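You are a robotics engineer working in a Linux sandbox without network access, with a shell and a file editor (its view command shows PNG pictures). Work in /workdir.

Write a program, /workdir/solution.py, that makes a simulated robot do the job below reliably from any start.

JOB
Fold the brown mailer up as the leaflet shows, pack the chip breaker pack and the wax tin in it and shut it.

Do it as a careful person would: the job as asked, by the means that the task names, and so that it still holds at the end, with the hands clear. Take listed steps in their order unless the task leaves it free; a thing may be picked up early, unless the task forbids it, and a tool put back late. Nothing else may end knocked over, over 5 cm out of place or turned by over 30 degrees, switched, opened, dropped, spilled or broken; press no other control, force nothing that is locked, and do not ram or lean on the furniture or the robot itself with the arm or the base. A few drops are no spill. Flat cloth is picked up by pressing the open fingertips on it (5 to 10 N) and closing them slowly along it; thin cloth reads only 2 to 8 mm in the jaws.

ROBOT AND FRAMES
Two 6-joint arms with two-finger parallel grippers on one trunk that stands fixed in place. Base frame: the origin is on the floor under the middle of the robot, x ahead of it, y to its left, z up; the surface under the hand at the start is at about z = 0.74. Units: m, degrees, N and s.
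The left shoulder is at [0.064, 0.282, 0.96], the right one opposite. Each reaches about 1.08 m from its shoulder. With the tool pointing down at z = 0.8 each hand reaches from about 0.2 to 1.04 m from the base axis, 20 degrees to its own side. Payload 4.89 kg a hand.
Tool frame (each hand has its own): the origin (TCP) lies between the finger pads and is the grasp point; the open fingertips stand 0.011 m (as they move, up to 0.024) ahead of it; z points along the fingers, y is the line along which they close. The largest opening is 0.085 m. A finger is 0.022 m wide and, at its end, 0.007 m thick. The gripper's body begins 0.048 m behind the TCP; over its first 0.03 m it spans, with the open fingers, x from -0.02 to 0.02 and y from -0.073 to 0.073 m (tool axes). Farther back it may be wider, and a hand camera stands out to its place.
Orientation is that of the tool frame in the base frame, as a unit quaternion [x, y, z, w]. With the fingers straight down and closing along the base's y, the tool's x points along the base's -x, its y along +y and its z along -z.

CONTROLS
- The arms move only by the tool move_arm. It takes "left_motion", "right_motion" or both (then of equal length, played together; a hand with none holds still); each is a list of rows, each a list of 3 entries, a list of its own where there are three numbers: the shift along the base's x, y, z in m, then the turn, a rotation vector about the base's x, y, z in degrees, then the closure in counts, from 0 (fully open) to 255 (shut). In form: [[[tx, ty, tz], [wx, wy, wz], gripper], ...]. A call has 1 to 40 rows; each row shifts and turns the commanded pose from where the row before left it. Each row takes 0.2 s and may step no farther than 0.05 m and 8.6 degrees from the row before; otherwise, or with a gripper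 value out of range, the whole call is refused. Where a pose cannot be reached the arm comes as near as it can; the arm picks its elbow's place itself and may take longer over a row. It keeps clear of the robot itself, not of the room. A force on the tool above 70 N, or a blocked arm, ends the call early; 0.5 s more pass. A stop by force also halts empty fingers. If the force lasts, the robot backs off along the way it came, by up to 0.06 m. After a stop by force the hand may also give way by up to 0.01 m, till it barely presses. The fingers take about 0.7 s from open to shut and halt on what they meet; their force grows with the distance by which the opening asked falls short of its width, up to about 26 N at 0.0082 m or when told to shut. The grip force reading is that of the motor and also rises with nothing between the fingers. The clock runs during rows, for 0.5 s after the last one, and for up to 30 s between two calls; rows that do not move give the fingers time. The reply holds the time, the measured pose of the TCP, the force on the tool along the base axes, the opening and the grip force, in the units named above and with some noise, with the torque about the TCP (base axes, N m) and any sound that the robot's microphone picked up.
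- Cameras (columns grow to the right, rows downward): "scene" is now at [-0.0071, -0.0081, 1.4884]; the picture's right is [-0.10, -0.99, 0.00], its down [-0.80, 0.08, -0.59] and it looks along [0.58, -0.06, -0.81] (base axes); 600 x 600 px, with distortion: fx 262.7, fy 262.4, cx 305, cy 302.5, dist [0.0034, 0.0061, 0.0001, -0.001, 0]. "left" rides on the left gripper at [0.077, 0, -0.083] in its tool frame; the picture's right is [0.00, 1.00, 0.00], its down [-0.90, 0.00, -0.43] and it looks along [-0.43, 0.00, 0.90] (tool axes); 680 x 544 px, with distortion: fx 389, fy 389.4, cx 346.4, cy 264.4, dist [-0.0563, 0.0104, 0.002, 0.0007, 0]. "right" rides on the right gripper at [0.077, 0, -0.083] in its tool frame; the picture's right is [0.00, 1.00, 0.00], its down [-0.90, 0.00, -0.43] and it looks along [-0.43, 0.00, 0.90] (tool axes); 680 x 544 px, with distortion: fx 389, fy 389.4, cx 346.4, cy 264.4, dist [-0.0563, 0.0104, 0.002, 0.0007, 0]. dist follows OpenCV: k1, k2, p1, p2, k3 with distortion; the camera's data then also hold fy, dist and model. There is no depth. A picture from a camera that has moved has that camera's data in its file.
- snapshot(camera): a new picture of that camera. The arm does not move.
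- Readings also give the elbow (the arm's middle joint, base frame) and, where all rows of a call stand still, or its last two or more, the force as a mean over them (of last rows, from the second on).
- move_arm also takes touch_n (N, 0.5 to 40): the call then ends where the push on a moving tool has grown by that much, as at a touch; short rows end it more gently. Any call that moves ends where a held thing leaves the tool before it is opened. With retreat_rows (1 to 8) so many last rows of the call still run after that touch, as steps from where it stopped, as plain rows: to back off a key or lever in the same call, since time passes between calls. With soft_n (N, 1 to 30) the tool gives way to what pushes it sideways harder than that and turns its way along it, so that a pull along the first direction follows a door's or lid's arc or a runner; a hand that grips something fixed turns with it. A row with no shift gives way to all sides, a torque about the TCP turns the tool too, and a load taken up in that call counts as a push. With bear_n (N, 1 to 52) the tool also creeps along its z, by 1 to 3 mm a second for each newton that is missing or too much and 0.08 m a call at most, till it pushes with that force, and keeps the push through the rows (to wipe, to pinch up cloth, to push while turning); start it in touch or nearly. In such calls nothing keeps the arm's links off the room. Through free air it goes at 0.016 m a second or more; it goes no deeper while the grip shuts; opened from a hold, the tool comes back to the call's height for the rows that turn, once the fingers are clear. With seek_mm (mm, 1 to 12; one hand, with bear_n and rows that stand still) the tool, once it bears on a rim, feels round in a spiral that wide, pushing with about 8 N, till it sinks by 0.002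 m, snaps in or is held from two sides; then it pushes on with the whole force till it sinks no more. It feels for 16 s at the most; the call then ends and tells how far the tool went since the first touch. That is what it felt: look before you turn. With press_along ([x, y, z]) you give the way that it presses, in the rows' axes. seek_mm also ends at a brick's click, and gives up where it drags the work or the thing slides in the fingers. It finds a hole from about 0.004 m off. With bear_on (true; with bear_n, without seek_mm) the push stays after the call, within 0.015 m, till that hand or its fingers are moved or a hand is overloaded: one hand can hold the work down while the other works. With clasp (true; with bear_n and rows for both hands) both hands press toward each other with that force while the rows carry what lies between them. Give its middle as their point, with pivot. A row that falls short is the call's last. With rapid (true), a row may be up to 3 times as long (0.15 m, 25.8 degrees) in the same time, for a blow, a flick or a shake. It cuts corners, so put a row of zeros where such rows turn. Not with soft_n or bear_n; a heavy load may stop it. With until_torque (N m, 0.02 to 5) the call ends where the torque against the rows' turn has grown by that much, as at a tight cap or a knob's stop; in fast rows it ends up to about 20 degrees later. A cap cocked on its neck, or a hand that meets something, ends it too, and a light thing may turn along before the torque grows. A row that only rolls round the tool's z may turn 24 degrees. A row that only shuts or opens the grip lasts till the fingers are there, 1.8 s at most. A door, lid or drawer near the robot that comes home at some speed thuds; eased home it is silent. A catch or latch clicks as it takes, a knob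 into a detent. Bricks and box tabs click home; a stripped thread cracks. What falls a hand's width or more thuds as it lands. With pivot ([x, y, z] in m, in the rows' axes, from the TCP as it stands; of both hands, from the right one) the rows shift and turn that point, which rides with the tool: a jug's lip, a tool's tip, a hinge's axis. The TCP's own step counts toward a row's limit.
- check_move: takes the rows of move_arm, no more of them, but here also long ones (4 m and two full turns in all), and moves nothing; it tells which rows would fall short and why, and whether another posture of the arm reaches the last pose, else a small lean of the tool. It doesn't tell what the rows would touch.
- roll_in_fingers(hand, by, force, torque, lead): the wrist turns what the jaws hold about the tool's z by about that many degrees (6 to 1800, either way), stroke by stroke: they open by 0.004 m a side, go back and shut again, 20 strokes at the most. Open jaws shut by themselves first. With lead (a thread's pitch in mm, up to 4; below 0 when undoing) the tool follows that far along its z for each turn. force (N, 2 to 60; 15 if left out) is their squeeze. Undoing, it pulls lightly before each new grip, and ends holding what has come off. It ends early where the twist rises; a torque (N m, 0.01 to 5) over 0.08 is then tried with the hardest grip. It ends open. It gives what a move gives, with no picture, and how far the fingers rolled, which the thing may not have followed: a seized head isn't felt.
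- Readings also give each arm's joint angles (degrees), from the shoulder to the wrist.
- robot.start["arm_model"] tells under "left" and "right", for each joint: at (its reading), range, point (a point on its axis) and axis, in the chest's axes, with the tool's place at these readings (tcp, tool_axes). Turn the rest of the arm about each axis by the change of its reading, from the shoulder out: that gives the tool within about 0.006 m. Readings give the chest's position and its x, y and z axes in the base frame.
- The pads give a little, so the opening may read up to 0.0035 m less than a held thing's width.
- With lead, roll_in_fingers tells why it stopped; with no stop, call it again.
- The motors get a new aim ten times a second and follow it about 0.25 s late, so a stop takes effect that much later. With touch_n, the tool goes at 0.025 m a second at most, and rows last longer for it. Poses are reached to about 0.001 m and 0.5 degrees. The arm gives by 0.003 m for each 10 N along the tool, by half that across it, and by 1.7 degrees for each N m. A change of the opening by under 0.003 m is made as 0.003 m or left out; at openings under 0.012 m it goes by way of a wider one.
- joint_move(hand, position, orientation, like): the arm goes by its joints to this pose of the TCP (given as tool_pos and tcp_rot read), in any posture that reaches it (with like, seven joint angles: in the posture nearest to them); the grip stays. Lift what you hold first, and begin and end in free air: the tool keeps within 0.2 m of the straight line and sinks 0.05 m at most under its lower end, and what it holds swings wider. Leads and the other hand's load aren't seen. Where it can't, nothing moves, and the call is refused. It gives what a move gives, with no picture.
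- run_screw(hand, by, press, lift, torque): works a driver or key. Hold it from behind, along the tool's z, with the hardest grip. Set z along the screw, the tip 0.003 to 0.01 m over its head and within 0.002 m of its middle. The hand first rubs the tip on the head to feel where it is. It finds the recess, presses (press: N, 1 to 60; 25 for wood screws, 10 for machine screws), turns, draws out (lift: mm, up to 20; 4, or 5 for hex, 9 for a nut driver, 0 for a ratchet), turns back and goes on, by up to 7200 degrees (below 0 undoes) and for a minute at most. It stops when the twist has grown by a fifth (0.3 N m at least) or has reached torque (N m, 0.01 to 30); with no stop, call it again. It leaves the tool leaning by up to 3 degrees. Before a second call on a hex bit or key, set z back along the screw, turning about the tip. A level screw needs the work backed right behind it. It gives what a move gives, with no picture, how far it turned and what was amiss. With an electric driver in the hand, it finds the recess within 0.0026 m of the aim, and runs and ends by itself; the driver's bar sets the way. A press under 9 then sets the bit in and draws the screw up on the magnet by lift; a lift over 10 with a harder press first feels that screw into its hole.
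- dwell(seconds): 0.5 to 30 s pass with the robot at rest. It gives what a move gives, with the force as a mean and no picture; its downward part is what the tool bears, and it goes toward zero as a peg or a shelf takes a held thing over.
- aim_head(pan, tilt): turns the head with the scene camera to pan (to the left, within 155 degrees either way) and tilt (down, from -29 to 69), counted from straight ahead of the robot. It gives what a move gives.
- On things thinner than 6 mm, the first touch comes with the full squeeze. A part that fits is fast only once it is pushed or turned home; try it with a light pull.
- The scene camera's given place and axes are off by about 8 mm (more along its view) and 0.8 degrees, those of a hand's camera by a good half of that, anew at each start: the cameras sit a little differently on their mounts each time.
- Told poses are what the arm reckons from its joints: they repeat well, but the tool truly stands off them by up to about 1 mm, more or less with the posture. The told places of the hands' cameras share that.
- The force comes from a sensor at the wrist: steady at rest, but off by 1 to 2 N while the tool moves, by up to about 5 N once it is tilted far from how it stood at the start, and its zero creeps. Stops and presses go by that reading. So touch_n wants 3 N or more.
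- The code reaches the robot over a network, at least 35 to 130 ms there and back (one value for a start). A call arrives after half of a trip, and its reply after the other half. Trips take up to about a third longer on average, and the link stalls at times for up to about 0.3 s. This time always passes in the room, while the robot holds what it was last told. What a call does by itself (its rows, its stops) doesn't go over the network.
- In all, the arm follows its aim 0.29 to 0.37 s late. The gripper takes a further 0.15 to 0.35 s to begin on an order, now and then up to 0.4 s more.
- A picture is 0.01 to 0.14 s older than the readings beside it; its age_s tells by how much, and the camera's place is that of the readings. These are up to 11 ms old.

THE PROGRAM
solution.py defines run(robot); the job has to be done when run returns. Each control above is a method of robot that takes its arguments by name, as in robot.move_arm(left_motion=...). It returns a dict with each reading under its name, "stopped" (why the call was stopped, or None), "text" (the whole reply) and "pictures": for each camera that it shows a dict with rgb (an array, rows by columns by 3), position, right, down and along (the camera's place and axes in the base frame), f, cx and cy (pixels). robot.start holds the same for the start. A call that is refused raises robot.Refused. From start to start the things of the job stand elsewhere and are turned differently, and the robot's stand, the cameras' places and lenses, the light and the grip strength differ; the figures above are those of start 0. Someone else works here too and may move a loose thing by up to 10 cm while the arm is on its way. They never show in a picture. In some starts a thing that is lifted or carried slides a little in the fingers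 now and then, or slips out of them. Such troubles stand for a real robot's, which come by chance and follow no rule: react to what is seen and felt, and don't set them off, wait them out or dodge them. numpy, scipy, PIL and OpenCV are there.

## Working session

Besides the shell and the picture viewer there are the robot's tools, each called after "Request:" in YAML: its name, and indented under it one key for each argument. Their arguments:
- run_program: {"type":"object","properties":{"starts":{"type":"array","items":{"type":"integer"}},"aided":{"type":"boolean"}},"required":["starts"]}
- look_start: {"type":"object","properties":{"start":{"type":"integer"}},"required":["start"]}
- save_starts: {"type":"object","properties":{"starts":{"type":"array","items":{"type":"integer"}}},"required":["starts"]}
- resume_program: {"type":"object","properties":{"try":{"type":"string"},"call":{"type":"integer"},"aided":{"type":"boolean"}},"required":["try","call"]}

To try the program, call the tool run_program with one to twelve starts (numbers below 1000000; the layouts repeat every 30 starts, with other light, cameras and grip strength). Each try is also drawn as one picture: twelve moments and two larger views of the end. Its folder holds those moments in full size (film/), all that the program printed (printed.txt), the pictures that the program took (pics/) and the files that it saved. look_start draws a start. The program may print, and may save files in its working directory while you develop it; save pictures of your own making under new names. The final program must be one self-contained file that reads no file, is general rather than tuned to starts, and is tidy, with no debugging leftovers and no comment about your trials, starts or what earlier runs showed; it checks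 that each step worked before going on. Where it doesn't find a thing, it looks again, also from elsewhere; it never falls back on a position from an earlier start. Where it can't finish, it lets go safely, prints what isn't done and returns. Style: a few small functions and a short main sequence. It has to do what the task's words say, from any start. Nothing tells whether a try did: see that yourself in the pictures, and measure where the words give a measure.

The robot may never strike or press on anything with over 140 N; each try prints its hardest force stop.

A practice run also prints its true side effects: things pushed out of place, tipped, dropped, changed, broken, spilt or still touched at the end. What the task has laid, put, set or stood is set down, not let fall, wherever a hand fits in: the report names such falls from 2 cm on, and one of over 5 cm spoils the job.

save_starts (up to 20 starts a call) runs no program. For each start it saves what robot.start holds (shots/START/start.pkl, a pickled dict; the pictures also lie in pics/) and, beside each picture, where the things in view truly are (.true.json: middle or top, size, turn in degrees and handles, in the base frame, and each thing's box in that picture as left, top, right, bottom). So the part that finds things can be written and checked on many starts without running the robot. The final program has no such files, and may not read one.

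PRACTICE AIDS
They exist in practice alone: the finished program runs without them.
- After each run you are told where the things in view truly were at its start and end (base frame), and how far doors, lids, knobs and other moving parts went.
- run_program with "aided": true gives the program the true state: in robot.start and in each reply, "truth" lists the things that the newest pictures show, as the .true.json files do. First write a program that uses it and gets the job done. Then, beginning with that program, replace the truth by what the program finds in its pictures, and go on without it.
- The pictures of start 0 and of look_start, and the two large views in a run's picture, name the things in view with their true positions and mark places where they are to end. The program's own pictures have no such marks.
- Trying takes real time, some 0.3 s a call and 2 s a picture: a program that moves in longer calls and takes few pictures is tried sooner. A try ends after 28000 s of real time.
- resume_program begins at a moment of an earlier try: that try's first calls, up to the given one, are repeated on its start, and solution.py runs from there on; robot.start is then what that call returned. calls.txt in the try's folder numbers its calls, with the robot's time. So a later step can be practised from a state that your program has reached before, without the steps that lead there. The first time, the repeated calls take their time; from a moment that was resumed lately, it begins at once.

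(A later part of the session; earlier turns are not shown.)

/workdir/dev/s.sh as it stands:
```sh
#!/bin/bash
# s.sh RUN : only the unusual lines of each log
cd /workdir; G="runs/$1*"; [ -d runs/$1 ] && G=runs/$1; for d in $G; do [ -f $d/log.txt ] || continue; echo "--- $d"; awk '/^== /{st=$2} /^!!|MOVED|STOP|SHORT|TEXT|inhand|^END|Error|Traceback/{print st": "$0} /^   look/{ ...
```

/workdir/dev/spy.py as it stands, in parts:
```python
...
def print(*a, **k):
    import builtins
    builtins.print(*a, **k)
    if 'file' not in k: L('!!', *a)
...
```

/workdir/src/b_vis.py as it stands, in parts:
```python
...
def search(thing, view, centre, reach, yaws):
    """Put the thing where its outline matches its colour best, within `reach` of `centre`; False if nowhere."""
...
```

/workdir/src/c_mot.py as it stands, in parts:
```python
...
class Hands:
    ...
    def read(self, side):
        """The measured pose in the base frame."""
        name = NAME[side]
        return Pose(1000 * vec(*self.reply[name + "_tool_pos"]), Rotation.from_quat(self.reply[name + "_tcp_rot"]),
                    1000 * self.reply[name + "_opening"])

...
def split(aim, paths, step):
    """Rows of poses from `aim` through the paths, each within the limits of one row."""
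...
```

Request:
run_program:
  starts: [4,11,18,28,5,24]
  aided: true

```text
start 4: the program ran to its end; ended at 901 s after 411 calls; force stops 0; side effects: none; picture: runs/047_start4/film.png
truly, at the start (base frame, m): brown mailer middle [0.357, 0.01, 0.741], turned -108.0 degrees; chip breaker pack middle [0.507, 0.306, 0.748], turned 119.0 degrees; brown mailer inside top [0.361, 0.009, 0.743], turned -108.0 degrees; wax tin middle [0.394, -0.211, 0.748], turned 60.0 degrees; short lattice strip middle [0.453, 0.407, 0.75], turned -2.0 degrees; mailer leaflet middle [0.736, -0.025, 0.873], turned -83.0 degrees; brown mailer right lid wing middle [0.481, -0.144, 0.741], turned to 0.0 degrees (shut 90.0, open 0.0); short lattice strip middle [0.457, 0.453, 0.75], turned -1.0 degrees; brown mailer tuck flap middle [0.588, -0.065, 0.741], turned to -0.0 degrees (shut 90.0, open 0.0); brown mailer lid middle [0.514, -0.041, 0.741], turned to -0.0 degrees (shut 90.0, open 0.0); brown mailer left inner wall middle [0.417, 0.194, 0.741], turned to 0.0 degrees (shut 90.0, open 0.0); short lattice strip middle [0.461, 0.499, 0.75], turned 0.0 degrees; brown mailer right back ear middle [0.398, -0.128, 0.741], turned to 0.0 degrees (shut 90.0, open 0.0); brown mailer back wall middle [0.436, -0.016, 0.741], turned to -0.0 degrees (shut 90.0, open 0.0); brown mailer left lid wing middle [0.548, 0.062, 0.741], turned to 0.0 degrees (shut 90.0, open 0.0); brown mailer left back ear middle [0.472, 0.098, 0.741], turned to 0.0 degrees (shut 90.0, open 0.0)
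truly, at the end (base frame, m): brown mailer middle [0.412, -0.003, 0.741], turned -91.0 degrees; chip breaker pack middle [0.413, -0.013, 0.751], turned 89.0 degrees; brown mailer inside top [0.416, -0.003, 0.743], turned -91.0 degrees; wax tin middle [0.413, 0.002, 0.767], turned 61.0 degrees; brown mailer right wall top middle [0.41, -0.098, 0.8], turned to 91.5 degrees (shut 90.0, open 0.0); brown mailer left wall top middle [0.414, 0.093, 0.801], turned to 89.4 degrees (shut 90.0, open 0.0); brown mailer right lid wing middle [0.408, -0.087, 0.787], turned to 97.7 degrees (shut 90.0, open 0.0); brown mailer left lid wing middle [0.411, 0.082, 0.787], turned to 97.3 degrees (shut 90.0, open 0.0); brown mailer right outer wall middle [0.41, -0.101, 0.771], turned to 89.5 degrees (shut 90.0, open 0.0); brown mailer left outer wall middle [0.414, 0.096, 0.771], turned to 89.5 degrees (shut 90.0, open 0.0); brown mailer right inner wall middle [0.411, -0.094, 0.771], turned to 87.8 degrees (shut 90.0, open 0.0); brown mailer right back ear middle [0.44, -0.098, 0.769], turned to 89.5 degrees (shut 90.0, open 0.0); brown mailer left inner wall middle [0.414, 0.089, 0.772], turned to 89.9 degrees (shut 90.0, open 0.0); brown mailer right front ear middle [0.38, -0.097, 0.77], turned to 89.5 degrees (shut 90.0, open 0.0); brown mailer lid middle [0.413, -0.003, 0.808], turned to 80.2 degrees (shut 90.0, open 0.0); brown mailer tuck flap middle [0.362, -0.002, 0.79], turned to 98.2 degrees (shut 90.0, open 0.0)
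truly, parts that move: brown mailer right lid wing turns from 90 (shut) to 0 (open) degrees: 0 at the start, -1.4 to 164.6 on the way, 97.7 at the end; brown mailer tuck flap turns from 90 (shut) to 0 (open) degrees: -0 at the start, -0 to 115.4 on the way, 98.2 at the end; brown mailer lid turns from 90 (shut) to 0 (open) degrees: -0 at the start, -9.3 to 80.8 on the way, 80.2 at the end; brown mailer left inner wall turns from 90 (shut) to 0 (open) degrees: 0 at the start, 0 to 116.4 on the way, 89.9 at the end; brown mailer right back ear turns from 90 (shut) to 0 (open) degrees: 0 at the start, -1.1 to 153.7 on the way, 89.5 at the end; brown mailer back wall turns from 90 (shut) to 0 (open) degrees: -0 at the start, -0 to 135.2 on the way, 91.1 at the end; brown mailer left lid wing turns from 90 (shut) to 0 (open) degrees: 0 at the start, 0 to 164.3 on the way, 97.3 at the end; brown mailer left back ear turns from 90 (shut) to 0 (open) degrees: 0 at the start, -1.1 to 153.6 on the way, 90.5 at the end
The mailer is folded, packed and shut.

start 11: the program ran to its end; ended at 804 s after 317 calls; force stops 0; side effects: none; picture: runs/047_start11/film.png
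truly, at the start (base frame, m): brown mailer middle [0.325, -0.061, 0.741], turned -123.0 degrees; chip breaker pack middle [0.48, 0.229, 0.748], turned -161.0 degrees; brown mailer inside top [0.328, -0.063, 0.743], turned -123.0 degrees; wax tin middle [0.662, -0.294, 0.748], turned 105.0 degrees; ball of twine middle [0.805, -0.31, 0.775], turned -90.0 degrees; brown mailer tuck flap middle [0.529, -0.194, 0.741], turned to -0.0 degrees (shut 90.0, open 0.0); mailer leaflet middle [0.77, 0.025, 0.873], turned -88.0 degrees; brown mailer lid middle [0.463, -0.151, 0.741], turned to -0.0 degrees (shut 90.0, open 0.0); brown mailer right lid wing middle [0.404, -0.242, 0.741], turned to 0.0 degrees (shut 90.0, open 0.0); brown mailer left lid wing middle [0.523, -0.061, 0.741], turned to 0.0 degrees (shut 90.0, open 0.0); brown mailer left inner wall middle [0.431, 0.101, 0.741], turned to 0.0 degrees (shut 90.0, open 0.0); brown mailer left wall top middle [0.413, 0.074, 0.741], turned to 0.0 degrees (shut 90.0, open 0.0); brown mailer left back ear middle [0.459, -0.006, 0.741], turned to 0.0 degrees (shut 90.0, open 0.0); brown mailer left outer wall middle [0.395, 0.046, 0.741], turned to -0.0 degrees (shut 90.0, open 0.0); brown mailer back wall middle [0.395, -0.106, 0.741], turned to -0.0 degrees (shut 90.0, open 0.0); brown mailer right back ear middle [0.329, -0.205, 0.741], turned to 0.0 degrees (shut 90.0, open 0.0)
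truly, at the end (base frame, m): brown mailer middle [0.42, -0.097, 0.741], turned -80.0 degrees; chip breaker pack middle [0.48, 0.229, 0.748], turned -161.0 degrees; brown mailer inside top [0.424, -0.096, 0.743], turned -80.0 degrees; wax tin middle [0.662, -0.294, 0.748], turned 105.0 degrees; brown mailer left lid wing middle [0.476, 0.023, 0.851], turned to 0.1 degrees (shut 90.0, open 0.0); brown mailer right lid wing middle [0.513, -0.191, 0.851], turned to -1.1 degrees (shut 90.0, open 0.0); brown mailer tuck flap middle [0.509, -0.082, 0.928], turned to 0.8 degrees (shut 90.0, open 0.0); brown mailer left wall top middle [0.397, 0.036, 0.791], turned to 51.3 degrees (shut 90.0, open 0.0); brown mailer left inner wall middle [0.402, 0.007, 0.8], turned to 66.0 degrees (shut 90.0, open 0.0); brown mailer lid middle [0.494, -0.084, 0.851], turned to -0.7 degrees (shut 90.0, open 0.0); brown mailer left outer wall middle [0.4, 0.019, 0.765], turned to 51.0 degrees (shut 90.0, open 0.0); brown mailer left back ear middle [0.44, 0.002, 0.774], turned to 91.9 degrees (shut 90.0, open 0.0); brown mailer left front ear middle [0.369, -0.011, 0.774], turned to 93.0 degrees (shut 90.0, open 0.0); brown mailer right back ear middle [0.471, -0.184, 0.774], turned to 91.0 degrees (shut 90.0, open 0.0); brown mailer right front ear middle [0.4, -0.195, 0.774], turned to 93.0 degrees (shut 90.0, open 0.0); brown mailer right inner wall middle [0.452, -0.287, 0.743], turned to -0.1 degrees (shut 90.0, open 0.0)
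truly, parts that move: brown mailer tuck flap turns from 90 (shut) to 0 (open) degrees: -0 at the start, -1.1 to 2.1 on the way, 0.8 at the end; brown mailer lid turns from 90 (shut) to 0 (open) degrees: -0 at the start, -9.8 to 9.9 on the way, -0.7 at the end; brown mailer right lid wing turns from 90 (shut) to 0 (open) degrees: 0 at the start, -1.3 to 3.6 on the way, -1.1 at the end; brown mailer left lid wing turns from 90 (shut) to 0 (open) degrees: 0 at the start, 0 to 0.2 on the way, 0.1 at the end; brown mailer left inner wall turns from 90 (shut) to 0 (open) degrees: 0 at the start, 0 to 120.1 on the way, 66 at the end; brown mailer left wall top turns from 90 (shut) to 0 (open) degrees: 0 at the start, 0 to 95.5 on the way, 51.3 at the end; brown mailer left back ear turns from 90 (shut) to 0 (open) degrees: 0 at the start, -1.1 to 154.9 on the way, 91.9 at the end; brown mailer left outer wall turns from 90 (shut) to 0 (open) degrees: -0 at the start, -0.2 to 90.5 on the way, 51 at the end
lock_side: the left outer wall stands at only 51 degrees
lock_side: the left outer wall stands at only 51 degrees
lock_side: the left outer wall stands at only 51 degrees
lock_side: the left outer wall stands at only 51 degrees
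Stopped: lock_side keeps failing. Not done: lock_side, raise_side, lock_side, pack_breakers, pack_tin, fold_wing, fold_wing, bend_tuck, shut_lid

start 18: the program ran to its end; ended at 776 s after 333 calls; force stops 0; side effects: none; picture: runs/047_start18/film.png
truly, at the start (base frame, m): brown mailer middle [0.344, 0.088, 0.741], turned -52.0 degrees; chip breaker pack middle [0.548, 0.366, 0.748], turned 17.0 degrees; brown mailer inside top [0.348, 0.09, 0.743], turned -52.0 degrees; wax tin middle [0.484, -0.181, 0.748], turned 163.0 degrees; brown mailer right inner wall middle [0.462, -0.066, 0.741], turned to 0.0 degrees (shut 90.0, open 0.0); brown mailer right wall top middle [0.442, -0.04, 0.741], turned to 0.0 degrees (shut 90.0, open 0.0); brown mailer right back ear middle [0.482, 0.044, 0.741], turned to 0.0 degrees (shut 90.0, open 0.0); mailer leaflet middle [0.755, 0.072, 0.873], turned -90.0 degrees; brown mailer right outer wall middle [0.422, -0.014, 0.741], turned to -0.0 degrees (shut 90.0, open 0.0); short lattice strip middle [0.453, 0.507, 0.75], turned -2.0 degrees; brown mailer right lid wing middle [0.542, 0.103, 0.741], turned to 0.0 degrees (shut 90.0, open 0.0); brown mailer tuck flap middle [0.538, 0.236, 0.741], turned to -0.0 degrees (shut 90.0, open 0.0); short lattice strip middle [0.457, 0.553, 0.75], turned -1.0 degrees; brown mailer right front ear middle [0.351, -0.057, 0.741], turned to -0.0 degrees (shut 90.0, open 0.0); brown mailer left lid wing middle [0.41, 0.275, 0.741], turned to 0.0 degrees (shut 90.0, open 0.0); short lattice strip middle [0.461, 0.599, 0.75], turned 0.0 degrees
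truly, at the end (base frame, m): brown mailer middle [0.542, 0.33, 0.741], turned -31.0 degrees; chip breaker pack middle [0.535, 0.345, 0.751], turned -27.0 degrees; brown mailer inside top [0.544, 0.333, 0.743], turned -31.0 degrees; brown mailer tuck flap middle [0.583, 0.398, 0.929], turned to 0.8 degrees (shut 90.0, open 0.0); brown mailer left lid wing middle [0.482, 0.441, 0.853], turned to 0.2 degrees (shut 90.0, open 0.0); brown mailer lid middle [0.576, 0.385, 0.852], turned to -9.7 degrees (shut 90.0, open 0.0); brown mailer right lid wing middle [0.669, 0.33, 0.852], turned to -1.1 degrees (shut 90.0, open 0.0); brown mailer right wall top middle [0.624, 0.281, 0.8], turned to 94.3 degrees (shut 90.0, open 0.0); brown mailer left wall top middle [0.461, 0.378, 0.8], turned to 91.5 degrees (shut 90.0, open 0.0); brown mailer front wall middle [0.515, 0.283, 0.771], turned to 89.5 degrees (shut 90.0, open 0.0); brown mailer right inner wall middle [0.621, 0.283, 0.771], turned to 84.9 degrees (shut 90.0, open 0.0); brown mailer right outer wall middle [0.627, 0.279, 0.771], turned to 89.5 degrees (shut 90.0, open 0.0); brown mailer back wall middle [0.57, 0.376, 0.771], turned to 88.9 degrees (shut 90.0, open 0.0); brown mailer left inner wall middle [0.464, 0.376, 0.771], turned to 87.8 degrees (shut 90.0, open 0.0); brown mailer left back ear middle [0.476, 0.405, 0.77], turned to 89.5 degrees (shut 90.0, open 0.0); brown mailer left outer wall middle [0.458, 0.38, 0.771], turned to 89.5 degrees (shut 90.0, open 0.0)
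truly, parts that move: brown mailer right inner wall turns from 90 (shut) to 0 (open) degrees: 0 at the start, 0 to 112.7 on the way, 84.9 at the end; brown mailer right wall top turns from 90 (shut) to 0 (open) degrees: 0 at the start, 0 to 96.8 on the way, 94.3 at the end; brown mailer right back ear turns from 90 (shut) to 0 (open) degrees: 0 at the start, -1.4 to 154.5 on the way, 91.1 at the end; brown mailer right outer wall turns from 90 (shut) to 0 (open) degrees: -0 at the start, -0.1 to 90.5 on the way, 89.5 at the end; brown mailer right lid wing turns from 90 (shut) to 0 (open) degrees: 0 at the start, -1.2 to 4.1 on the way, -1.1 at the end; brown mailer tuck flap turns from 90 (shut) to 0 (open) degrees: -0 at the start, -0 to 2.1 on the way, 0.8 at the end; brown mailer right front ear turns from 90 (shut) to 0 (open) degrees: -0 at the start, -0.2 to 156.4 on the way, 91.1 at the end; brown mailer left lid wing turns from 90 (shut) to 0 (open) degrees: 0 at the start, 0 to 0.3 on the way, 0.2 at the end
pack_breakers: the chip breaker pack does not go down into the box
pack_breakers: the mailer does not look as it should
pack_breakers: the mailer does not look as it should
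pack_breakers: the arm does not get there
Stopped: the arm does not get there. Not done: pack_breakers, pack_tin, fold_wing, fold_wing, bend_tuck, shut_lid

start 28: the program ran to its end; ended at 782 s after 314 calls; force stops 0; side effects: none; picture: runs/047_start28/film.png
truly, at the start (base frame, m): brown mailer middle [0.658, 0.009, 0.741], turned -98.0 degrees; chip breaker pack middle [0.833, 0.181, 0.748], turned -8.0 degrees; brown mailer inside top [0.662, 0.008, 0.743], turned -98.0 degrees; wax tin middle [0.428, -0.188, 0.748], turned -173.0 degrees; brown mailer left front ear middle [0.594, 0.138, 0.741], turned to -0.0 degrees (shut 90.0, open 0.0); brown mailer right front ear middle [0.56, -0.097, 0.741], turned to -0.0 degrees (shut 90.0, open 0.0); brown mailer right inner wall middle [0.631, -0.183, 0.741], turned to 0.0 degrees (shut 90.0, open 0.0); brown mailer left wall top middle [0.681, 0.168, 0.741], turned to 0.0 degrees (shut 90.0, open 0.0); brown mailer left inner wall middle [0.686, 0.2, 0.741], turned to 0.0 degrees (shut 90.0, open 0.0); brown mailer right wall top middle [0.636, -0.151, 0.741], turned to 0.0 degrees (shut 90.0, open 0.0); brown mailer left outer wall middle [0.676, 0.135, 0.741], turned to -0.0 degrees (shut 90.0, open 0.0); brown mailer right outer wall middle [0.64, -0.118, 0.741], turned to -0.0 degrees (shut 90.0, open 0.0); brown mailer front wall middle [0.576, 0.02, 0.741], turned to 0.0 degrees (shut 90.0, open 0.0); brown mailer right back ear middle [0.723, -0.12, 0.741], turned to 0.0 degrees (shut 90.0, open 0.0); brown mailer left back ear middle [0.756, 0.115, 0.741], turned to 0.0 degrees (shut 90.0, open 0.0); brown mailer back wall middle [0.741, -0.003, 0.741], turned to -0.0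 degrees (shut 90.0, open 0.0)
truly, at the end (base frame, m): brown mailer middle [0.6, -0.12, 0.741], turned -91.0 degrees; chip breaker pack middle [0.833, 0.181, 0.748], turned -8.0 degrees; brown mailer inside top [0.604, -0.12, 0.743], turned -91.0 degrees; wax tin middle [0.428, -0.188, 0.748], turned -173.0 degrees; brown mailer left lid wing middle [0.677, -0.013, 0.851], turned to 0.1 degrees (shut 90.0, open 0.0); brown mailer right lid wing middle [0.674, -0.23, 0.851], turned to -1.4 degrees (shut 90.0, open 0.0); brown mailer tuck flap middle [0.69, -0.121, 0.928], turned to 0.8 degrees (shut 90.0, open 0.0); brown mailer left wall top middle [0.602, 0.014, 0.791], turned to 51.5 degrees (shut 90.0, open 0.0); brown mailer left inner wall middle [0.602, -0.015, 0.8], turned to 65.8 degrees (shut 90.0, open 0.0); brown mailer lid middle [0.675, -0.121, 0.851], turned to -0.7 degrees (shut 90.0, open 0.0); brown mailer left outer wall middle [0.602, -0.003, 0.765], turned to 51.0 degrees (shut 90.0, open 0.0); brown mailer left back ear middle [0.637, -0.026, 0.773], turned to 90.6 degrees (shut 90.0, open 0.0); brown mailer right back ear middle [0.635, -0.218, 0.773], turned to 83.2 degrees (shut 90.0, open 0.0); brown mailer left front ear middle [0.566, -0.025, 0.773], turned to 90.7 degrees (shut 90.0, open 0.0); brown mailer right front ear middle [0.563, -0.217, 0.773], turned to 84.0 degrees (shut 90.0, open 0.0); brown mailer right inner wall middle [0.598, -0.313, 0.743], turned to -0.1 degrees (shut 90.0, open 0.0)
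truly, parts that move: brown mailer left front ear turns from 90 (shut) to 0 (open) degrees: -0 at the start, -0.1 to 155.8 on the way, 90.7 at the end; brown mailer right front ear turns from 90 (shut) to 0 (open) degrees: -0 at the start, -0.2 to 155.1 on the way, 84 at the end; brown mailer right inner wall turns from 90 (shut) to 0 (open) degrees: 0 at the start, -0.1 to 0 on the way, -0.1 at the end; brown mailer left wall top turns from 90 (shut) to 0 (open) degrees: 0 at the start, 0 to 95.4 on the way, 51.5 at the end; brown mailer left inner wall turns from 90 (shut) to 0 (open) degrees: 0 at the start, 0 to 119.9 on the way, 65.8 at the end; brown mailer right wall top turns from 90 (shut) to 0 (open) degrees: 0 at the start, 0 to 1.2 on the way, 0.7 at the end; brown mailer left outer wall turns from 90 (shut) to 0 (open) degrees: -0 at the start, -0.2 to 90.4 on the way, 51 at the end; brown mailer right outer wall turns from 90 (shut) to 0 (open) degrees: -0 at the start, -0.1 to 1.1 on the way, 0.9 at the end
lock_side: the left outer wall stands at only 51 degrees
lock_side: the left outer wall stands at only 51 degrees
lock_side: the left outer wall stands at only 51 degrees
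lock_side: the left outer wall stands at only 51 degrees
Stopped: lock_side keeps failing. Not done: lock_side, raise_side, lock_side, pack_breakers, pack_tin, fold_wing, fold_wing, bend_tuck, shut_lid

start 5: the program ran to its end; ended at 768 s after 328 calls; force stops 0; side effects: none; picture: runs/047_start5/film.png
truly, at the start (base frame, m): brown mailer middle [0.315, 0.067, 0.741], turned -68.0 degrees; chip breaker pack middle [0.484, 0.421, 0.748], turned -109.0 degrees; brown mailer inside top [0.318, 0.068, 0.743], turned -68.0 degrees; wax tin middle [0.549, -0.082, 0.748], turned 166.0 degrees; brown mailer right lid wing middle [0.509, 0.028, 0.741], turned to 0.0 degrees (shut 90.0, open 0.0); brown mailer right back ear middle [0.435, -0.013, 0.741], turned to 0.0 degrees (shut 90.0, open 0.0); brown mailer right inner wall middle [0.387, -0.112, 0.741], turned to 0.0 degrees (shut 90.0, open 0.0); brown mailer right wall top middle [0.375, -0.082, 0.741], turned to 0.0 degrees (shut 90.0, open 0.0); brown mailer right outer wall middle [0.362, -0.052, 0.741], turned to -0.0 degrees (shut 90.0, open 0.0); short lattice strip middle [0.453, 0.557, 0.75], turned -2.0 degrees; brown mailer left lid wing middle [0.428, 0.229, 0.741], turned to 0.0 degrees (shut 90.0, open 0.0); brown mailer lid middle [0.468, 0.129, 0.741], turned to -0.0 degrees (shut 90.0, open 0.0); ball of twine middle [0.805, -0.21, 0.775], turned -90.0 degrees; short lattice strip middle [0.457, 0.603, 0.75], turned -1.0 degrees; brown mailer back wall middle [0.392, 0.098, 0.741], turned to -0.0 degrees (shut 90.0, open 0.0); brown mailer tuck flap middle [0.541, 0.158, 0.741], turned to -0.0 degrees (shut 90.0, open 0.0)
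truly, at the end (base frame, m): brown mailer middle [0.415, 0.071, 0.741], turned -92.0 degrees; chip breaker pack middle [0.484, 0.421, 0.748], turned -109.0 degrees; brown mailer inside top [0.419, 0.07, 0.743], turned -92.0 degrees; wax tin middle [0.549, -0.082, 0.748], turned 166.0 degrees; brown mailer right lid wing middle [0.468, -0.04, 0.853], turned to -0.5 degrees (shut 90.0, open 0.0); brown mailer left lid wing middle [0.475, 0.177, 0.853], turned to 0.2 degrees (shut 90.0, open 0.0); brown mailer tuck flap middle [0.473, 0.069, 0.931], turned to 0.9 degrees (shut 90.0, open 0.0); brown mailer right wall top middle [0.412, -0.025, 0.8], turned to 93.5 degrees (shut 90.0, open 0.0); brown mailer left wall top middle [0.418, 0.166, 0.8], turned to 91.9 degrees (shut 90.0, open 0.0); brown mailer lid middle [0.471, 0.069, 0.853], turned to -1.3 degrees (shut 90.0, open 0.0); brown mailer right outer wall middle [0.412, -0.028, 0.771], turned to 89.5 degrees (shut 90.0, open 0.0); brown mailer right inner wall middle [0.412, -0.021, 0.771], turned to 85.8 degrees (shut 90.0, open 0.0); brown mailer left outer wall middle [0.419, 0.169, 0.771], turned to 89.5 degrees (shut 90.0, open 0.0); brown mailer left inner wall middle [0.418, 0.162, 0.771], turned to 87.4 degrees (shut 90.0, open 0.0); brown mailer left back ear middle [0.449, 0.165, 0.77], turned to 89.5 degrees (shut 90.0, open 0.0); brown mailer left front ear middle [0.388, 0.167, 0.77], turned to 89.5 degrees (shut 90.0, open 0.0)
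truly, parts that move: brown mailer right lid wing turns from 90 (shut) to 0 (open) degrees: 0 at the start, -0.6 to 3.6 on the way, -0.5 at the end; brown mailer right back ear turns from 90 (shut) to 0 (open) degrees: 0 at the start, -1.1 to 155.3 on the way, 90.8 at the end; brown mailer right inner wall turns from 90 (shut) to 0 (open) degrees: 0 at the start, 0 to 110.3 on the way, 85.8 at the end; brown mailer right wall top turns from 90 (shut) to 0 (open) degrees: 0 at the start, 0 to 98.4 on the way, 93.5 at the end; brown mailer right outer wall turns from 90 (shut) to 0 (open) degrees: -0 at the start, -0.1 to 90.5 on the way, 89.5 at the end; brown mailer left lid wing turns from 90 (shut) to 0 (open) degrees: 0 at the start, 0 to 0.4 on the way, 0.2 at the end; brown mailer lid turns from 90 (shut) to 0 (open) degrees: -0 at the start, -9.2 to 10 on the way, -1.3 at the end; brown mailer back wall turns from 90 (shut) to 0 (open) degrees: -0 at the start, -0 to 135.1 on the way, 89.5 at the end
pack_breakers: the chip breaker pack is not where it should be
pack_breakers: the chip breaker pack is not where it should be
pack_breakers: the chip breaker pack is not where it should be
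pack_breakers: the chip breaker pack is not where it should be
Stopped: pack_breakers keeps failing. Not done: pack_breakers, pack_tin, fold_wing, fold_wing, bend_tuck, shut_lid

start 24: the program ran to its end; ended at 831 s after 344 calls; force stops 0; side effects: none; picture: runs/047_start24/film.png
truly, at the start (base frame, m): brown mailer middle [0.4, 0.195, 0.741], turned -57.0 degrees; chip breaker pack middle [0.658, 0.413, 0.748], turned 132.0 degrees; brown mailer inside top [0.404, 0.197, 0.743], turned -57.0 degrees; wax tin middle [0.582, -0.144, 0.748], turned -106.0 degrees; brown mailer left lid wing middle [0.48, 0.377, 0.741], turned to 0.0 degrees (shut 90.0, open 0.0); brown mailer right inner wall middle [0.506, 0.033, 0.741], turned to 0.0 degrees (shut 90.0, open 0.0); brown mailer tuck flap middle [0.605, 0.328, 0.741], turned to -0.0 degrees (shut 90.0, open 0.0); brown mailer lid middle [0.539, 0.286, 0.741], turned to -0.0 degrees (shut 90.0, open 0.0); brown mailer right wall top middle [0.488, 0.06, 0.741], turned to 0.0 degrees (shut 90.0, open 0.0); short lattice strip middle [0.503, 0.557, 0.75], turned -2.0 degrees; brown mailer right outer wall middle [0.47, 0.088, 0.741], turned to -0.0 degrees (shut 90.0, open 0.0); brown mailer left back ear middle [0.405, 0.34, 0.741], turned to 0.0 degrees (shut 90.0, open 0.0); brown mailer right back ear middle [0.534, 0.141, 0.741], turned to 0.0 degrees (shut 90.0, open 0.0); brown mailer back wall middle [0.471, 0.241, 0.741], turned to -0.0 degrees (shut 90.0, open 0.0); brown mailer right front ear middle [0.396, 0.051, 0.741], turned to -0.0 degrees (shut 90.0, open 0.0); short lattice strip middle [0.507, 0.603, 0.75], turned -1.0 degrees
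truly, at the end (base frame, m): brown mailer middle [0.478, 0.193, 0.741], turned -86.0 degrees; chip breaker pack middle [0.658, 0.413, 0.748], turned 132.0 degrees; brown mailer inside top [0.482, 0.193, 0.743], turned -86.0 degrees; wax tin middle [0.582, -0.144, 0.748], turned -106.0 degrees; brown mailer right lid wing middle [0.544, 0.089, 0.853], turned to -1.1 degrees (shut 90.0, open 0.0); brown mailer left lid wing middle [0.53, 0.305, 0.853], turned to 0.1 degrees (shut 90.0, open 0.0); brown mailer tuck flap middle [0.541, 0.197, 0.931], turned to 0.8 degrees (shut 90.0, open 0.0); brown mailer right wall top middle [0.487, 0.059, 0.791], turned to 48.9 degrees (shut 90.0, open 0.0); brown mailer right inner wall middle [0.485, 0.089, 0.799], turned to 71.3 degrees (shut 90.0, open 0.0); brown mailer left wall top middle [0.472, 0.288, 0.8], turned to 90.6 degrees (shut 90.0, open 0.0); brown mailer lid middle [0.537, 0.197, 0.853], turned to -1.2 degrees (shut 90.0, open 0.0); brown mailer right outer wall middle [0.486, 0.077, 0.765], turned to 51.9 degrees (shut 90.0, open 0.0); brown mailer right back ear middle [0.516, 0.1, 0.77], turned to 89.0 degrees (shut 90.0, open 0.0); brown mailer left outer wall middle [0.472, 0.291, 0.771], turned to 89.5 degrees (shut 90.0, open 0.0); brown mailer right front ear middle [0.454, 0.097, 0.77], turned to 90.3 degrees (shut 90.0, open 0.0); brown mailer left inner wall middle [0.472, 0.284, 0.771], turned to 88.7 degrees (shut 90.0, open 0.0)
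truly, parts that move: brown mailer left lid wing turns from 90 (shut) to 0 (open) degrees: 0 at the start, 0 to 0.3 on the way, 0.1 at the end; brown mailer right inner wall turns from 90 (shut) to 0 (open) degrees: 0 at the start, -0.1 to 119.4 on the way, 71.3 at the end; brown mailer tuck flap turns from 90 (shut) to 0 (open) degrees: -0 at the start, -0 to 2.1 on the way, 0.8 at the end; brown mailer lid turns from 90 (shut) to 0 (open) degrees: -0 at the start, -9.2 to 10.1 on the way, -1.2 at the end; brown mailer right wall top turns from 90 (shut) to 0 (open) degrees: 0 at the start, 0 to 94.8 on the way, 48.9 at the end; brown mailer right outer wall turns from 90 (shut) to 0 (open) degrees: -0 at the start, -0.1 to 90.5 on the way, 51.9 at the end; brown mailer left back ear turns from 90 (shut) to 0 (open) degrees: 0 at the start, -1 to 153.8 on the way, 89.5 at the end; brown mailer right back ear turns from 90 (shut) to 0 (open) degrees: 0 at the start, -1 to 154.3 on the way, 89 at the end
lock_side: the right outer wall stands at only 52 degrees
lock_side: the right outer wall stands at only 52 degrees
lock_side: the right outer wall stands at only 52 degrees
lock_side: the right outer wall stands at only 52 degrees
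Stopped: lock_side keeps failing. Not done: lock_side, pack_breakers, pack_tin, fold_wing, fold_wing, bend_tuck, shut_lid
```

```bash
cd /workdir; dev/s.sh 047 14
```

```text
--- runs/047_start11
11: !! lock_side: the left outer wall stands at only 51 degrees
11: !! lock_side: the left outer wall stands at only 51 degrees
11: !! lock_side: the left outer wall stands at only 51 degrees
11: !! lock_side: the left outer wall stands at only 51 degrees
11: !! Stopped: lock_side keeps failing. Not done: lock_side, raise_side, lock_side, pack_breakers, pack_tin, fold_wing, fold_wing, bend_tuck, shut_lid
11: END #317 t=804 bacwal=90 frowal=89 Lbacear=92 Lfroear=93 Linnwal=66 Loutwal=51 Lwaltop=51 Lwin=0 lid=-1 Rbacear=91 Rfroear=93 Rinnwal=-0 Routwal=1 Rwaltop=0 Rwin=-1 tuc=1
--- runs/047_start18
14: inhand #288 chip breaker pack [-42.9 0.3 21. ] tilt 0
14: inhand #290 chip breaker pack [-35.3 -0.1 19.9] tilt 1
14: inhand #291 chip breaker pack [-26.1 -1. 6. ] tilt 32
14: inhand #292 chip breaker pack [-24.9 -1. 0.9] tilt 32
14: inhand #293 chip breaker pack [-24.5 -0.7 1.3] tilt 32
14: MOVED #296 brown mailer by [-2. 12. -7.] yaw -5.0 tilt 0 pack_breakers:1070>pack:1061>put_down:1022>let_go:1012
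14: !! pack_breakers: the chip breaker pack does not go down into the box
14: look r #303 err [ 22.8 -301.3 -65.6] [0.01] lid=-0(-10)
14: !! pack_breakers: the mailer does not look as it should
14: look l #311 err [-36. 120. -62.1] [0.05, 0.11] lid=-0(-10)
14: !! pack_breakers: the mailer does not look as it should
14: TEXT ['right hand out of reach: row 15 (row 15: joint 3 at its end (1 is at the shoulder); short by 0.023 m and 2.0 degrees)'] pack_breakers:1070>pack:1048>look:626>view_from:600
14: TEXT ['right hand out of reach: row 1 (row 1: joint 3 at its end (1 is at the shoulder); short by 0.032 m and 3.0 degrees)'] pack_breakers:1070>pack:1048>look:626>view_from:600
14: TEXT ['right hand out of reach: row 1 (row 1: joint 3 at its end (1 is at the shoulder); short by 0.032 m and 3.0 degrees)'] pack_breakers:1070>pack:1048>look:626>view_from:600
--- runs/047_start24
13: !! lock_side: the right outer wall stands at only 52 degrees
13: !! lock_side: the right outer wall stands at only 52 degrees
13: SHORT #309 right [ 0.6 2.8 -3.8] 1deg lock_side:952
13: !! lock_side: the right outer wall stands at only 52 degrees
13: SHORT #331 right [ 2. 2.5 -4. ] 0deg lock_side:946
13: SHORT #336 right [ 0.5 2.3 -4.3] 0deg lock_side:952
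13: SHORT #337 right [ 0.1 2.4 -4.1] 0deg lock_side:954
13: SHORT #339 right [ 0.3 2.7 -3.8] 0deg lock_side:956
13: SHORT #341 right [ 0.3 2.2 -4.3] 0deg lock_side:957>verify:735>look:626>view_from:600
13: !! lock_side: the right outer wall stands at only 52 degrees
13: SHORT #343 right [ 0.4 2.6 -4.5] 0deg withdraw:648
13: !! Stopped: lock_side keeps failing. Not done: lock_side, pack_breakers, pack_tin, fold_wing, fold_wing, bend_tuck, shut_lid
13: END #344 t=830 bacwal=88 frowal=90 Lbacear=90 Lfroear=90 Linnwal=89 Loutwal=90 Lwaltop=91 Lwin=0 lid=-1 Rbacear=89 Rfroear=90 Rinnwal=71 Routwal=52 Rwaltop=49 Rwin=-1 tuc=1
--- runs/047_start28
11: !! lock_side: the left outer wall stands at only 51 degrees
11: !! lock_side: the left outer wall stands at only 51 degrees
11: !! lock_side: the left outer wall stands at only 51 degrees
11: SHORT #302 left [ 1.3 3.3 -3.1] 1deg lock_side:947
11: SHORT #309 left [-0. 2.8 -4. ] 1deg lock_side:956
11: SHORT #310 left [-0.4 2.8 -3.7] 0deg lock_side:957>verify:733>withdraw:648
11: !! lock_side: the left outer wall stands at only 51 degrees
11: !! Stopped: lock_side keeps failing. Not done: lock_side, raise_side, lock_side, pack_breakers, pack_tin, fold_wing, fold_wing, bend_tuck, shut_lid
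11: END #314 t=782 bacwal=89 frowal=90 Lbacear=91 Lfroear=91 Linnwal=66 Loutwal=51 Lwaltop=52 Lwin=0 lid=-1 Rbacear=83 Rfroear=84 Rinnwal=-0 Routwal=1 Rwaltop=1 Rwin=-1 tuc=1
--- runs/047_start4
14: inhand #297 chip breaker pack [-12.6 0.1 19.5] tilt 0
15: inhand #326 wax tin [ 1.7 -0. 16.7] tilt 0
15: inhand #329 chip breaker pack [ 1.7 -14.8 45.6] tilt 0
15: inhand #330 chip breaker pack [ 1.8 -15. 33.5] tilt 0
19: STOP #398 row 25 (right hand): the held thing left the tool shut_lid:1149
19: STOP #403 row 3 (right hand): the held thing left the tool shut_lid:1152
19: !! The mailer is folded, packed and shut.
19: END #411 t=901 bacwal=91 frowal=90 Lbacear=90 Lfroear=91 Linnwal=90 Loutwal=90 Lwaltop=89 Lwin=97 lid=80 Rbacear=90 Rfroear=90 Rinnwal=88 Routwal=90 Rwaltop=92 Rwin=98 tuc=98
--- runs/047_start5
13: STOP #253 row 21 (right hand): the held thing left the tool lock_side:946
14: !! pack_breakers: the chip breaker pack is not where it should be
14: !! pack_breakers: the chip breaker pack is not where it should be
14: !! pack_breakers: the chip breaker pack is not where it should be
14: !! pack_breakers: the chip breaker pack is not where it should be
14: !! Stopped: pack_breakers keeps failing. Not done: pack_breakers, pack_tin, fold_wing, fold_wing, bend_tuck, shut_lid
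14: END #328 t=768 bacwal=90 frowal=90 Lbacear=90 Lfroear=90 Linnwal=87 Loutwal=90 Lwaltop=92 Lwin=0 lid=-1 Rbacear=91 Rfroear=91 Rinnwal=86 Routwal=90 Rwaltop=94 Rwin=-0 tuc=1
```

```bash
cd /workdir && for s in 11 28; do grep -n "^== 11" runs/047_start$s/log.txt; grep "lock_side" runs/047_start$s/vlog.txt | grep "^#" | head -28 | grep -v "withdraw\|view_from" | sed -E 's/ +/ /g; s/\[ /[/g; s/lock_side://; s/ [lr] \[[^]]*\] F\[[^]]*\] w[0-9.]*( [lr] \[)/\0/' | cut -c1-230; done
```

```text
39:== 11 lock_side (-1,) #193 t=441
#196 939>hold_ears:898 r [95.1 -1.5 71.4] F[-0.1 0.5 0.3] w61.2 
#197 939>hold_ears:901 r [94.9 0.9 49.3] F[0.3 -1.5 7.8] w22.0 bacwal=87 frowal=87 lid=-4 Rwin=-1
#198 939>hold_ears:902>push:550 r [95.1 1.4 48.8] F[0.3 -1.4 9.5] w22.0 
#199 939>hold_ears:902>push:550 r [95. 1.3 48.1] F[0.8 -0.9 10.9] w22.0 frowal=89 lid=-6
#200 939>hold_ears:902>push:550 r [95. 1.3 48. ] F[0.7 -0.9 10.9] w22.0 
#201 939>hold_ears:902>push:550 r [95.2 1.3 47.4] F[-1.2 -1.2 11.2] w22.8 bacwal=89
#202 939>hold_ears:902>push:550 r [95.1 1.5 47.1] F[0.7 -0.9 11.8] w23.2 lid=-8
#205 942>crown:915 r [94. 0.7 46.5] F[-1.2 -1.2 11.4] w23.2 l [-183.1 -0.3 37.2] F[-0.8 0.2 -0.2] w0.0 frowal=91
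#206 942>crown:916 r [93.9 0.7 46.4] F[-0.1 -0.9 10.4] w23.2 l [-106.5 0.6 72.1] F[-1.9 0.2 0.3] w0.0 Loutwal=90
#207 942>crown:917 r [93.8 0.4 46.4] F[0.2 -0.7 10.1] w23.2 l [-92.5 0.4 61.1] F[-0.1 -2.6 30.6] w0.0 Lwaltop=94
#209 942>crown:919 r [93.9 0.7 46.3] F[0.5 -0.9 10.2] w23.2 l [-214.3 0.3 117.1] F[0.4 0. -0.5] w0.0 Lwaltop=55
#210 943 r [93.9 0.7 46.2] F[-0.8 -1.4 10.3] w23.2 l [-168.7 -0.4 68.1] F[-2.6 0.3 -0.5] w84.8 Loutwal=52
#211 944 r [93.8 0.4 46. ] F[0.3 -0.7 9.4] w23.7 l [-84.5 0.5 73.4] F[-3.4 0.4 -0.8] w60.3 Loutwal=85 Rbacear=94 Rfroear=96
#212 946 r [93.9 0.3 46.1] F[-0.4 -0.5 9.4] w23.2 l [-91.7 0.4 21.4] F[3.6 0.7 -0.1] w30.0 Lbacear=90 Lfroear=89 Linnwal=66 Loutwal=89 Lwaltop=96
#213 947 r [93.7 0.1 46.2] F[-0.9 -0.5 9.5] w23.2 l [-94.3 0.8 22.4] F[6.6 -0.4 3.8] w9.2 Linnwal=117 Lwaltop=62 Rbacear=90
#214 948 r [93.7 -0.2 46.2] F[0. 0. 9.2] w23.2 l [-94.3 0.8 22.3] F[-3.2 -4.4 39.5] w9.2 
#215 949 r [93.7 0. 46.2] F[-0.3 -0.3 9.3] w23.2 l [-94.3 0.9 22.2] F[4.3 0.7 9.7] w9.2 Linnwal=116 Lwaltop=64
#216 951 r [93.8 0.2 46.2] F[-0. -0.3 9.9] w23.2 l [-94.2 0.6 23.7] F[1.2 -0.3 0.1] w36.0 Linnwal=93 Lwaltop=66
#217 952 r [93.9 0.3 46. ] F[-0.1 0.2 8.8] w23.2 l [-95.8 -0.5 77.4] F[0.6 -0.1 -0.7] w36.0 Linnwal=65 Loutwal=52 Lwaltop=52
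#218 954 r [93.9 0.4 45.9] F[-0.4 -0.1 8.6] w23.2 l [-95.7 -0.1 73.5] F[0.4 0.1 0.2] w0.0 
#219 955 r [93.9 0. 45.9] F[0. 0. 8.3] w23.2 l [-95.6 -0.2 60.5] F[-5.4 -3.7 27.9] w0.0 Lwaltop=54
#220 956 r [93.9 0.4 45.9] F[-0.3 0.1 8.6] w23.2 l [-95.8 -0.4 73.5] F[0.6 0.1 -0.8] w0.0 Lbacear=92 Lfroear=91
#228 939>hold_ears:898 r [95.1 -0.5 70.9] F[0.4 -0.3 -0.1] w60.3 bacwal=79 frowal=79
37:== 11 lock_side (-1,) #188 t=431
#191 939>hold_ears:898 r [95.8 -1. 71.1] F[0.9 -0.3 0.9] w60.8 
#192 939>hold_ears:901 r [95. 0.9 49.2] F[-0.5 -0. 6.4] w21.1 bacwal=87 frowal=85 lid=-4 Rwin=-1
#193 939>hold_ears:902>push:550 r [94.9 1.5 48.8] F[-0.4 -0.4 9.4] w21.1 
#194 939>hold_ears:902>push:550 r [95.5 1.6 48.3] F[-2. -0.5 10.3] w21.7 
#195 939>hold_ears:902>push:550 r [95.2 1.6 47.8] F[-0.7 -0.6 11.1] w22.3 frowal=86 lid=-6
#196 939>hold_ears:902>push:550 r [95.2 1.6 47.4] F[0. -0.6 11. ] w22.3 bacwal=89
#197 939>hold_ears:902>push:550 r [95.3 1.4 47. ] F[-0.1 -0.5 12.1] w22.9 lid=-8
#200 942>crown:915 r [100.3 1.5 46.6] F[-1.6 -0.3 11. ] w22.9 l [-183.6 0.4 36.6] F[1.8 1.6 0.3] w0.0 
#201 942>crown:916 r [100.3 1.4 46.5] F[-0.9 -0.2 10.6] w22.9 l [-106.2 1. 71.9] F[-0.3 1.3 -0.3] w0.0 Loutwal=89
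#202 942>crown:917 r [100. 1. 46.4] F[-0.7 -0.2 10. ] w22.9 l [-93.1 1.2 61.5] F[0.4 -5.6 28.8] w0.0 Lwaltop=94
#204 942>crown:919 r [100. 1.5 46.3] F[0. -0.3 10.2] w22.9 l [-215.1 1.1 116.5] F[-0.2 -0.1 -0.6] w0.0 bacwal=91 frowal=89 Lwaltop=55
#205 943 r [100. 1.5 46.2] F[-0.8 -0.7 11.2] w22.9 l [-168.9 0.9 67.6] F[3.4 2.9 1.9] w84.9 Loutwal=52
#206 944 r [99.8 1.3 46.2] F[-0.8 -0.4 10.7] w22.9 l [-85.2 1.1 73.4] F[2.6 1.8 2.1] w60.8 Loutwal=84
#207 946 r [99.8 1.2 45.9] F[-1.6 -0.7 9.8] w22.9 l [-91.8 1.4 20.8] F[4.2 -0.4 1.7] w30.1 Lbacear=89 Lfroear=89 Linnwal=66 Loutwal=89 Lwaltop=95
#208 947 r [99.9 0.9 45.4] F[-2.5 -0.9 9.3] w22.9 l [-94.5 1.3 21.9] F[5.9 -0.4 4.7] w9.3 Linnwal=116 Lwaltop=64
#209 948 r [100. 0.6 45.4] F[-1.9 -0.3 8. ] w22.9 l [-94.7 1.4 21.8] F[0.3 -3.6 31.5] w9.3 
#210 949 r [100. 0.9 45.4] F[-2.1 -0.4 8.9] w22.9 l [-94.7 1.4 21.7] F[4.1 1.4 6.5] w9.3 
#211 951 r [100.1 1.1 45.3] F[-1.6 -0.1 8.8] w22.9 l [-94.7 1.1 23.3] F[1.4 -0.1 -0.3] w36.0 Linnwal=91 Lwaltop=69
#212 952 r [100.2 1.2 45.3] F[-1.6 0.4 8.5] w22.9 l [-96.7 1.3 76.9] F[0.1 0.2 -1.4] w36.0 Linnwal=65 Loutwal=52 Lwaltop=53 Rfroear=90
#213 954 r [100.1 1.2 45.3] F[-1.6 -0. 9.1] w22.9 l [-96.2 -0.4 73.2] F[-0.1 0.3 -0.7] w0.0 
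#214 955 r [99.9 0.8 45.4] F[-2.4 0.5 7.7] w22.9 l [-96.1 0.5 61.3] F[-4.4 -6.3 24.5] w0.0 Lwaltop=55
#215 956 r [100.1 1.2 45.3] F[-1.5 0.3 8.4] w22.9 l [-96.3 0.1 73.4] F[0.4 0.6 -0.8] w0.0 Rbacear=89
#223 939>hold_ears:898 r [95.6 0.2 71.9] F[-0.4 -0. 0.7] w61.1 bacwal=79 frowal=79
```

```bash
cd /workdir && cat > dev/lock.py <<'P'
import re,sys,glob
for d in sorted(sum([glob.glob(f'/workdir/runs/{a}*') for a in sys.argv[1:]],[])):
    try: L=open(d+'/vlog.txt').read().split('\n')
    except: continue
    ang={}; out=[]; n=0; step=None; rows=[]
    for l in L:
        if l.startswith('== '):
            if rows: print(d[-11:],step,' | '.join(rows[:7]))
            step=l.split()[1]; rows=[]; done=False
        if l.startswith('!!'): done=True
        if not l.startswith('#'): continue
        for k,v in re.findall(r'(\w+)=(-?\d+)',l): ang[k]=int(v)
        if step in('11','13') and not done and re.match(r'#\d+ lock_side:\d+ ',l):
            s='l' if step=='11' else 'r'; m=re.search(rf' {s} \[([^\]]*)\] F\[([^\]]*)\] w([\d.]+)',l); p=list(map(float,m[1].split())); f=list(map(float,m[2].split())); S=s.upper(); g=-1 if s=='l' else 1
            if p[2]<40: rows.append(f"u{g*p[0]:.1f} z{p[2]:.1f} F{g*f[0]:.0f},{f[2]:.0f} w{m[3]} t{ang[S+'waltop']} i{ang[S+'innwal']}"+(' CLICK' if 'click' in l else ''))
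            rows=rows[:3]
P
python3 dev/lock.py 045 046 047; grep -h "^   look" runs/047_start11/log.txt | sed -n 12,17p
```

```text
/046_start1 11 u91.5 z21.4 F-4,-0 w30.4 t97 i63 | u94.6 z22.4 F-6,1 w9.2 t67 i112 | u94.2 z17.7 F0,28 w9.2 t82 i99 CLICK
/046_start1 13 u92.2 z20.3 F-3,-1 w30.0 t95 i66 | u95.9 z21.6 F-0,5 w9.2 t66 i114 | u95.9 z17.3 F2,29 w9.2 t82 i99 CLICK
   look l #159 err [0.7 0.3 0. ] [0.88] 
   look l #170 err [ 0.2  0.4 -0. ] [0.89] Lfroear=92(93) Lbacear=92(92)
   look l #178 err [ 0.2  0.4 -0. ] [0.89] 
   look l #191 err [ 0.4 -0.4 -0. ] [0.89] Loutwal=43(41)
   look r #195 err [ 0.2 -0.1  0.5] [0.94] 
   look l #204 err [1.1 0.4 0.1] [0.96] Traceback (most recent call last):
  File "/workdir/dev/lock.py", line 14, in <module>
    s='l' if step=='11' else 'r'; m=re.search(rf' {s} \[([^\]]*)\] F\[([^\]]*)\] w([\d.]+)',l); p=list(map(float,m[1].split())); f=list(map(float,m[2].split())); S=s.upper(); g=-1 if s=='l' else 1
                                                                                                                 ~^^^
TypeError: 'NoneType' object is not subscriptable
```

```bash
cd /workdir && sed -i "s/,l); p=list/,l)\n            if not m: continue\n            p=list/" dev/lock.py && python3 dev/lock.py 045 046 047; grep "^#" runs/046_start1/vlog.txt | grep -A16 "hold_ears" | grep "lock_side" | sed -n 3,22p | sed -E 's/ +/ /g; s/\[ /[/g; s/lock_side://' | cut -c1-200
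```

```text
/046_start1 11 u91.5 z21.4 F-4,-0 w30.4 t97 i63 | u94.6 z22.4 F-6,1 w9.2 t67 i112 | u94.2 z17.7 F0,28 w9.2 t82 i99 CLICK
/046_start1 13 u92.2 z20.3 F-3,-1 w30.0 t95 i66 | u95.9 z21.6 F-0,5 w9.2 t66 i114 | u95.9 z17.3 F2,29 w9.2 t82 i99 CLICK
/046_start9 13 u82.5 z23.9 F2,-2 w33.1 t98 i47 | u90.6 z23.4 F-2,-1 w29.2 t98 i61 | u94.7 z25.0 F-0,3 w9.4 t64 i116
047_start18 11 u91.8 z20.8 F-5,0 w30.8 t98 i63 | u95.2 z21.0 F-6,-1 w9.4 t69 i111 | u94.9 z17.1 F-3,28 w9.4 t81 i99 CLICK
047_start18 13 u90.5 z20.1 F-2,0 w31.2 t97 i62 | u95.5 z22.0 F4,6 w9.4 t67 i113 | u95.5 z16.7 F7,27 w9.7 t80 i100 CLICK
047_start24 11 u90.3 z21.6 F-5,1 w29.9 t96 i65 | u93.2 z22.2 F-8,5 w9.3 t64 i116 | u93.4 z21.4 F-6,42 w9.3 t69 i111
/047_start4 11 u90.2 z21.5 F-6,2 w30.0 t97 i64 | u93.3 z22.2 F-6,2 w9.2 t63 i116 | u93.5 z21.6 F1,40 w9.2 t69 i111
/047_start4 13 u92.5 z21.1 F-2,-0 w30.4 t98 i63 | u96.1 z22.6 F1,6 w9.2 t60 i119 | u96.0 z19.5 F3,35 w9.6 t81 i99 CLICK
/047_start5 11 u89.8 z20.9 F-2,0 w30.4 t97 i64 | u92.4 z20.7 F-6,2 w9.6 t73 i108 | u92.4 z15.8 F-4,28 w9.6 t81 i100 CLICK
/047_start5 13 u86.9 z22.0 F-0,-1 w33.6 t98 i49 | u94.0 z22.4 F6,3 w28.5 t91 i70 | u97.6 z23.9 F11,6 w9.6 t70 i110
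#174 932>hold_ears:895 r [94.7 0.8 49.6] F[0.7 -1.6 9.1] w22.1 bacwal=88 frowal=86 lid=-5 Rwin=-1
#175 932>hold_ears:896>push:544 r [94.6 0.7 49.4] F[1. -0.7 9.8] w22.1 
#176 932>hold_ears:896>push:544 r [94.4 0.9 48.2] F[1.6 -1.4 12. ] w22.3 lid=-7
#177 932>hold_ears:896>push:544 r [94.3 1.4 47.4] F[1.3 -1.7 12.9] w23.6 bacwal=90 frowal=88 lid=-9
#178 932>hold_ears:896>push:544 r [94.3 1.3 47.3] F[1.2 -1.3 13. ] w23.6 
#179 932>hold_ears:899>look:620>view_from:594 r [94.2 1.3 47.3] F[1.2 -1.4 12.8] w23.6 l [-200.6 11.3 279.5] F[-0.4 -1.2 0.8] w0.0 
#181 935>crown:908 r [95.8 3.2 46.9] F[-0.3 -1.5 11.5] w23.6 l [-182.1 0.6 36.9] F[-0.4 -2. 0.8] w0.0 
#182 935>crown:909 r [95.6 3.2 46.9] F[0.8 -0.9 11.6] w23.6 l [-105.5 1.2 72.5] F[-1.4 -0.6 0.3] w0.0 Loutwal=90
#183 935>crown:910 r [95.6 2.7 46.9] F[-0.1 -0.8 10.6] w23.6 l [-92.6 1.5 61.1] F[0. -7. 32.5] w0.0 Lwaltop=95
#185 935>crown:912 r [95.6 3.1 46.8] F[0.7 -1.1 10.7] w23.6 l [-215.2 1.3 117.3] F[0.2 -0.6 -0.1] w0.0 Lwaltop=56
#186 936 r [95.6 3.2 46.7] F[0.2 -1.6 11.6] w23.6 l [-168.3 1.4 68.2] F[-0.2 -2.4 1.1] w85.2 Loutwal=51
#187 937 r [95.6 3. 46.2] F[0.1 -0.6 11.4] w24.0 l [-84.4 1.6 73.9] F[-1.1 -2.2 1. ] w60.4 Loutwal=85
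#188 939 r [95.7 2.9 46. ] F[-0.2 -1.4 10.4] w24.0 l [-91.5 2.2 21.4] F[3.8 1. -0.2] w30.4 Lfroear=89 Linnwal=63 Loutwal=89 Lwaltop=97
#189 940 r [95.6 2.6 45.7] F[-0.1 -1.1 10.3] w24.0 l [-94.6 2.4 22.4] F[5.8 0. 1.3] w9.2 Linnwal=112 Lwaltop=67
#190 941 r [95.7 2.3 45.7] F[-0.2 -1.3 9.8] w24.0 l [-94.2 2.9 17.7] F[-0.3 -3.6 28.2] w9.2 Linnwal=99 Lwaltop=82 heard: click, click
#191 942 r [95.7 2.6 45.7] F[-0.4 -1.1 9.5] w24.0 l [-94.3 2.6 17.6] F[3.9 1.2 -0.2] w9.2 
#192 944 r [95.7 2.5 45.7] F[0.1 -1.4 9.9] w24.0 l [-95.6 1.3 19. ] F[-0.2 0.3 0.2] w36.4 
#193 945 r [95.8 2.7 45.7] F[0.4 -1.1 10.1] w24.0 l [-96. 1.8 77.4] F[-0.3 -0.1 -0.5] w36.4 
#194 947 r [95.7 2.6 45.7] F[-0.1 -1.4 9.9] w24.0 l [-95.7 1.6 74.4] F[-0.5 -0.1 0. ] w0.0 
#195 948 r [95.7 2.4 45.7] F[-0.2 -0.9 9.5] w24.0 l [-94.5 1.8 61. ] F[-1.4 -6.8 30.1] w0.0 Linnwal=89 Lwaltop=92
```

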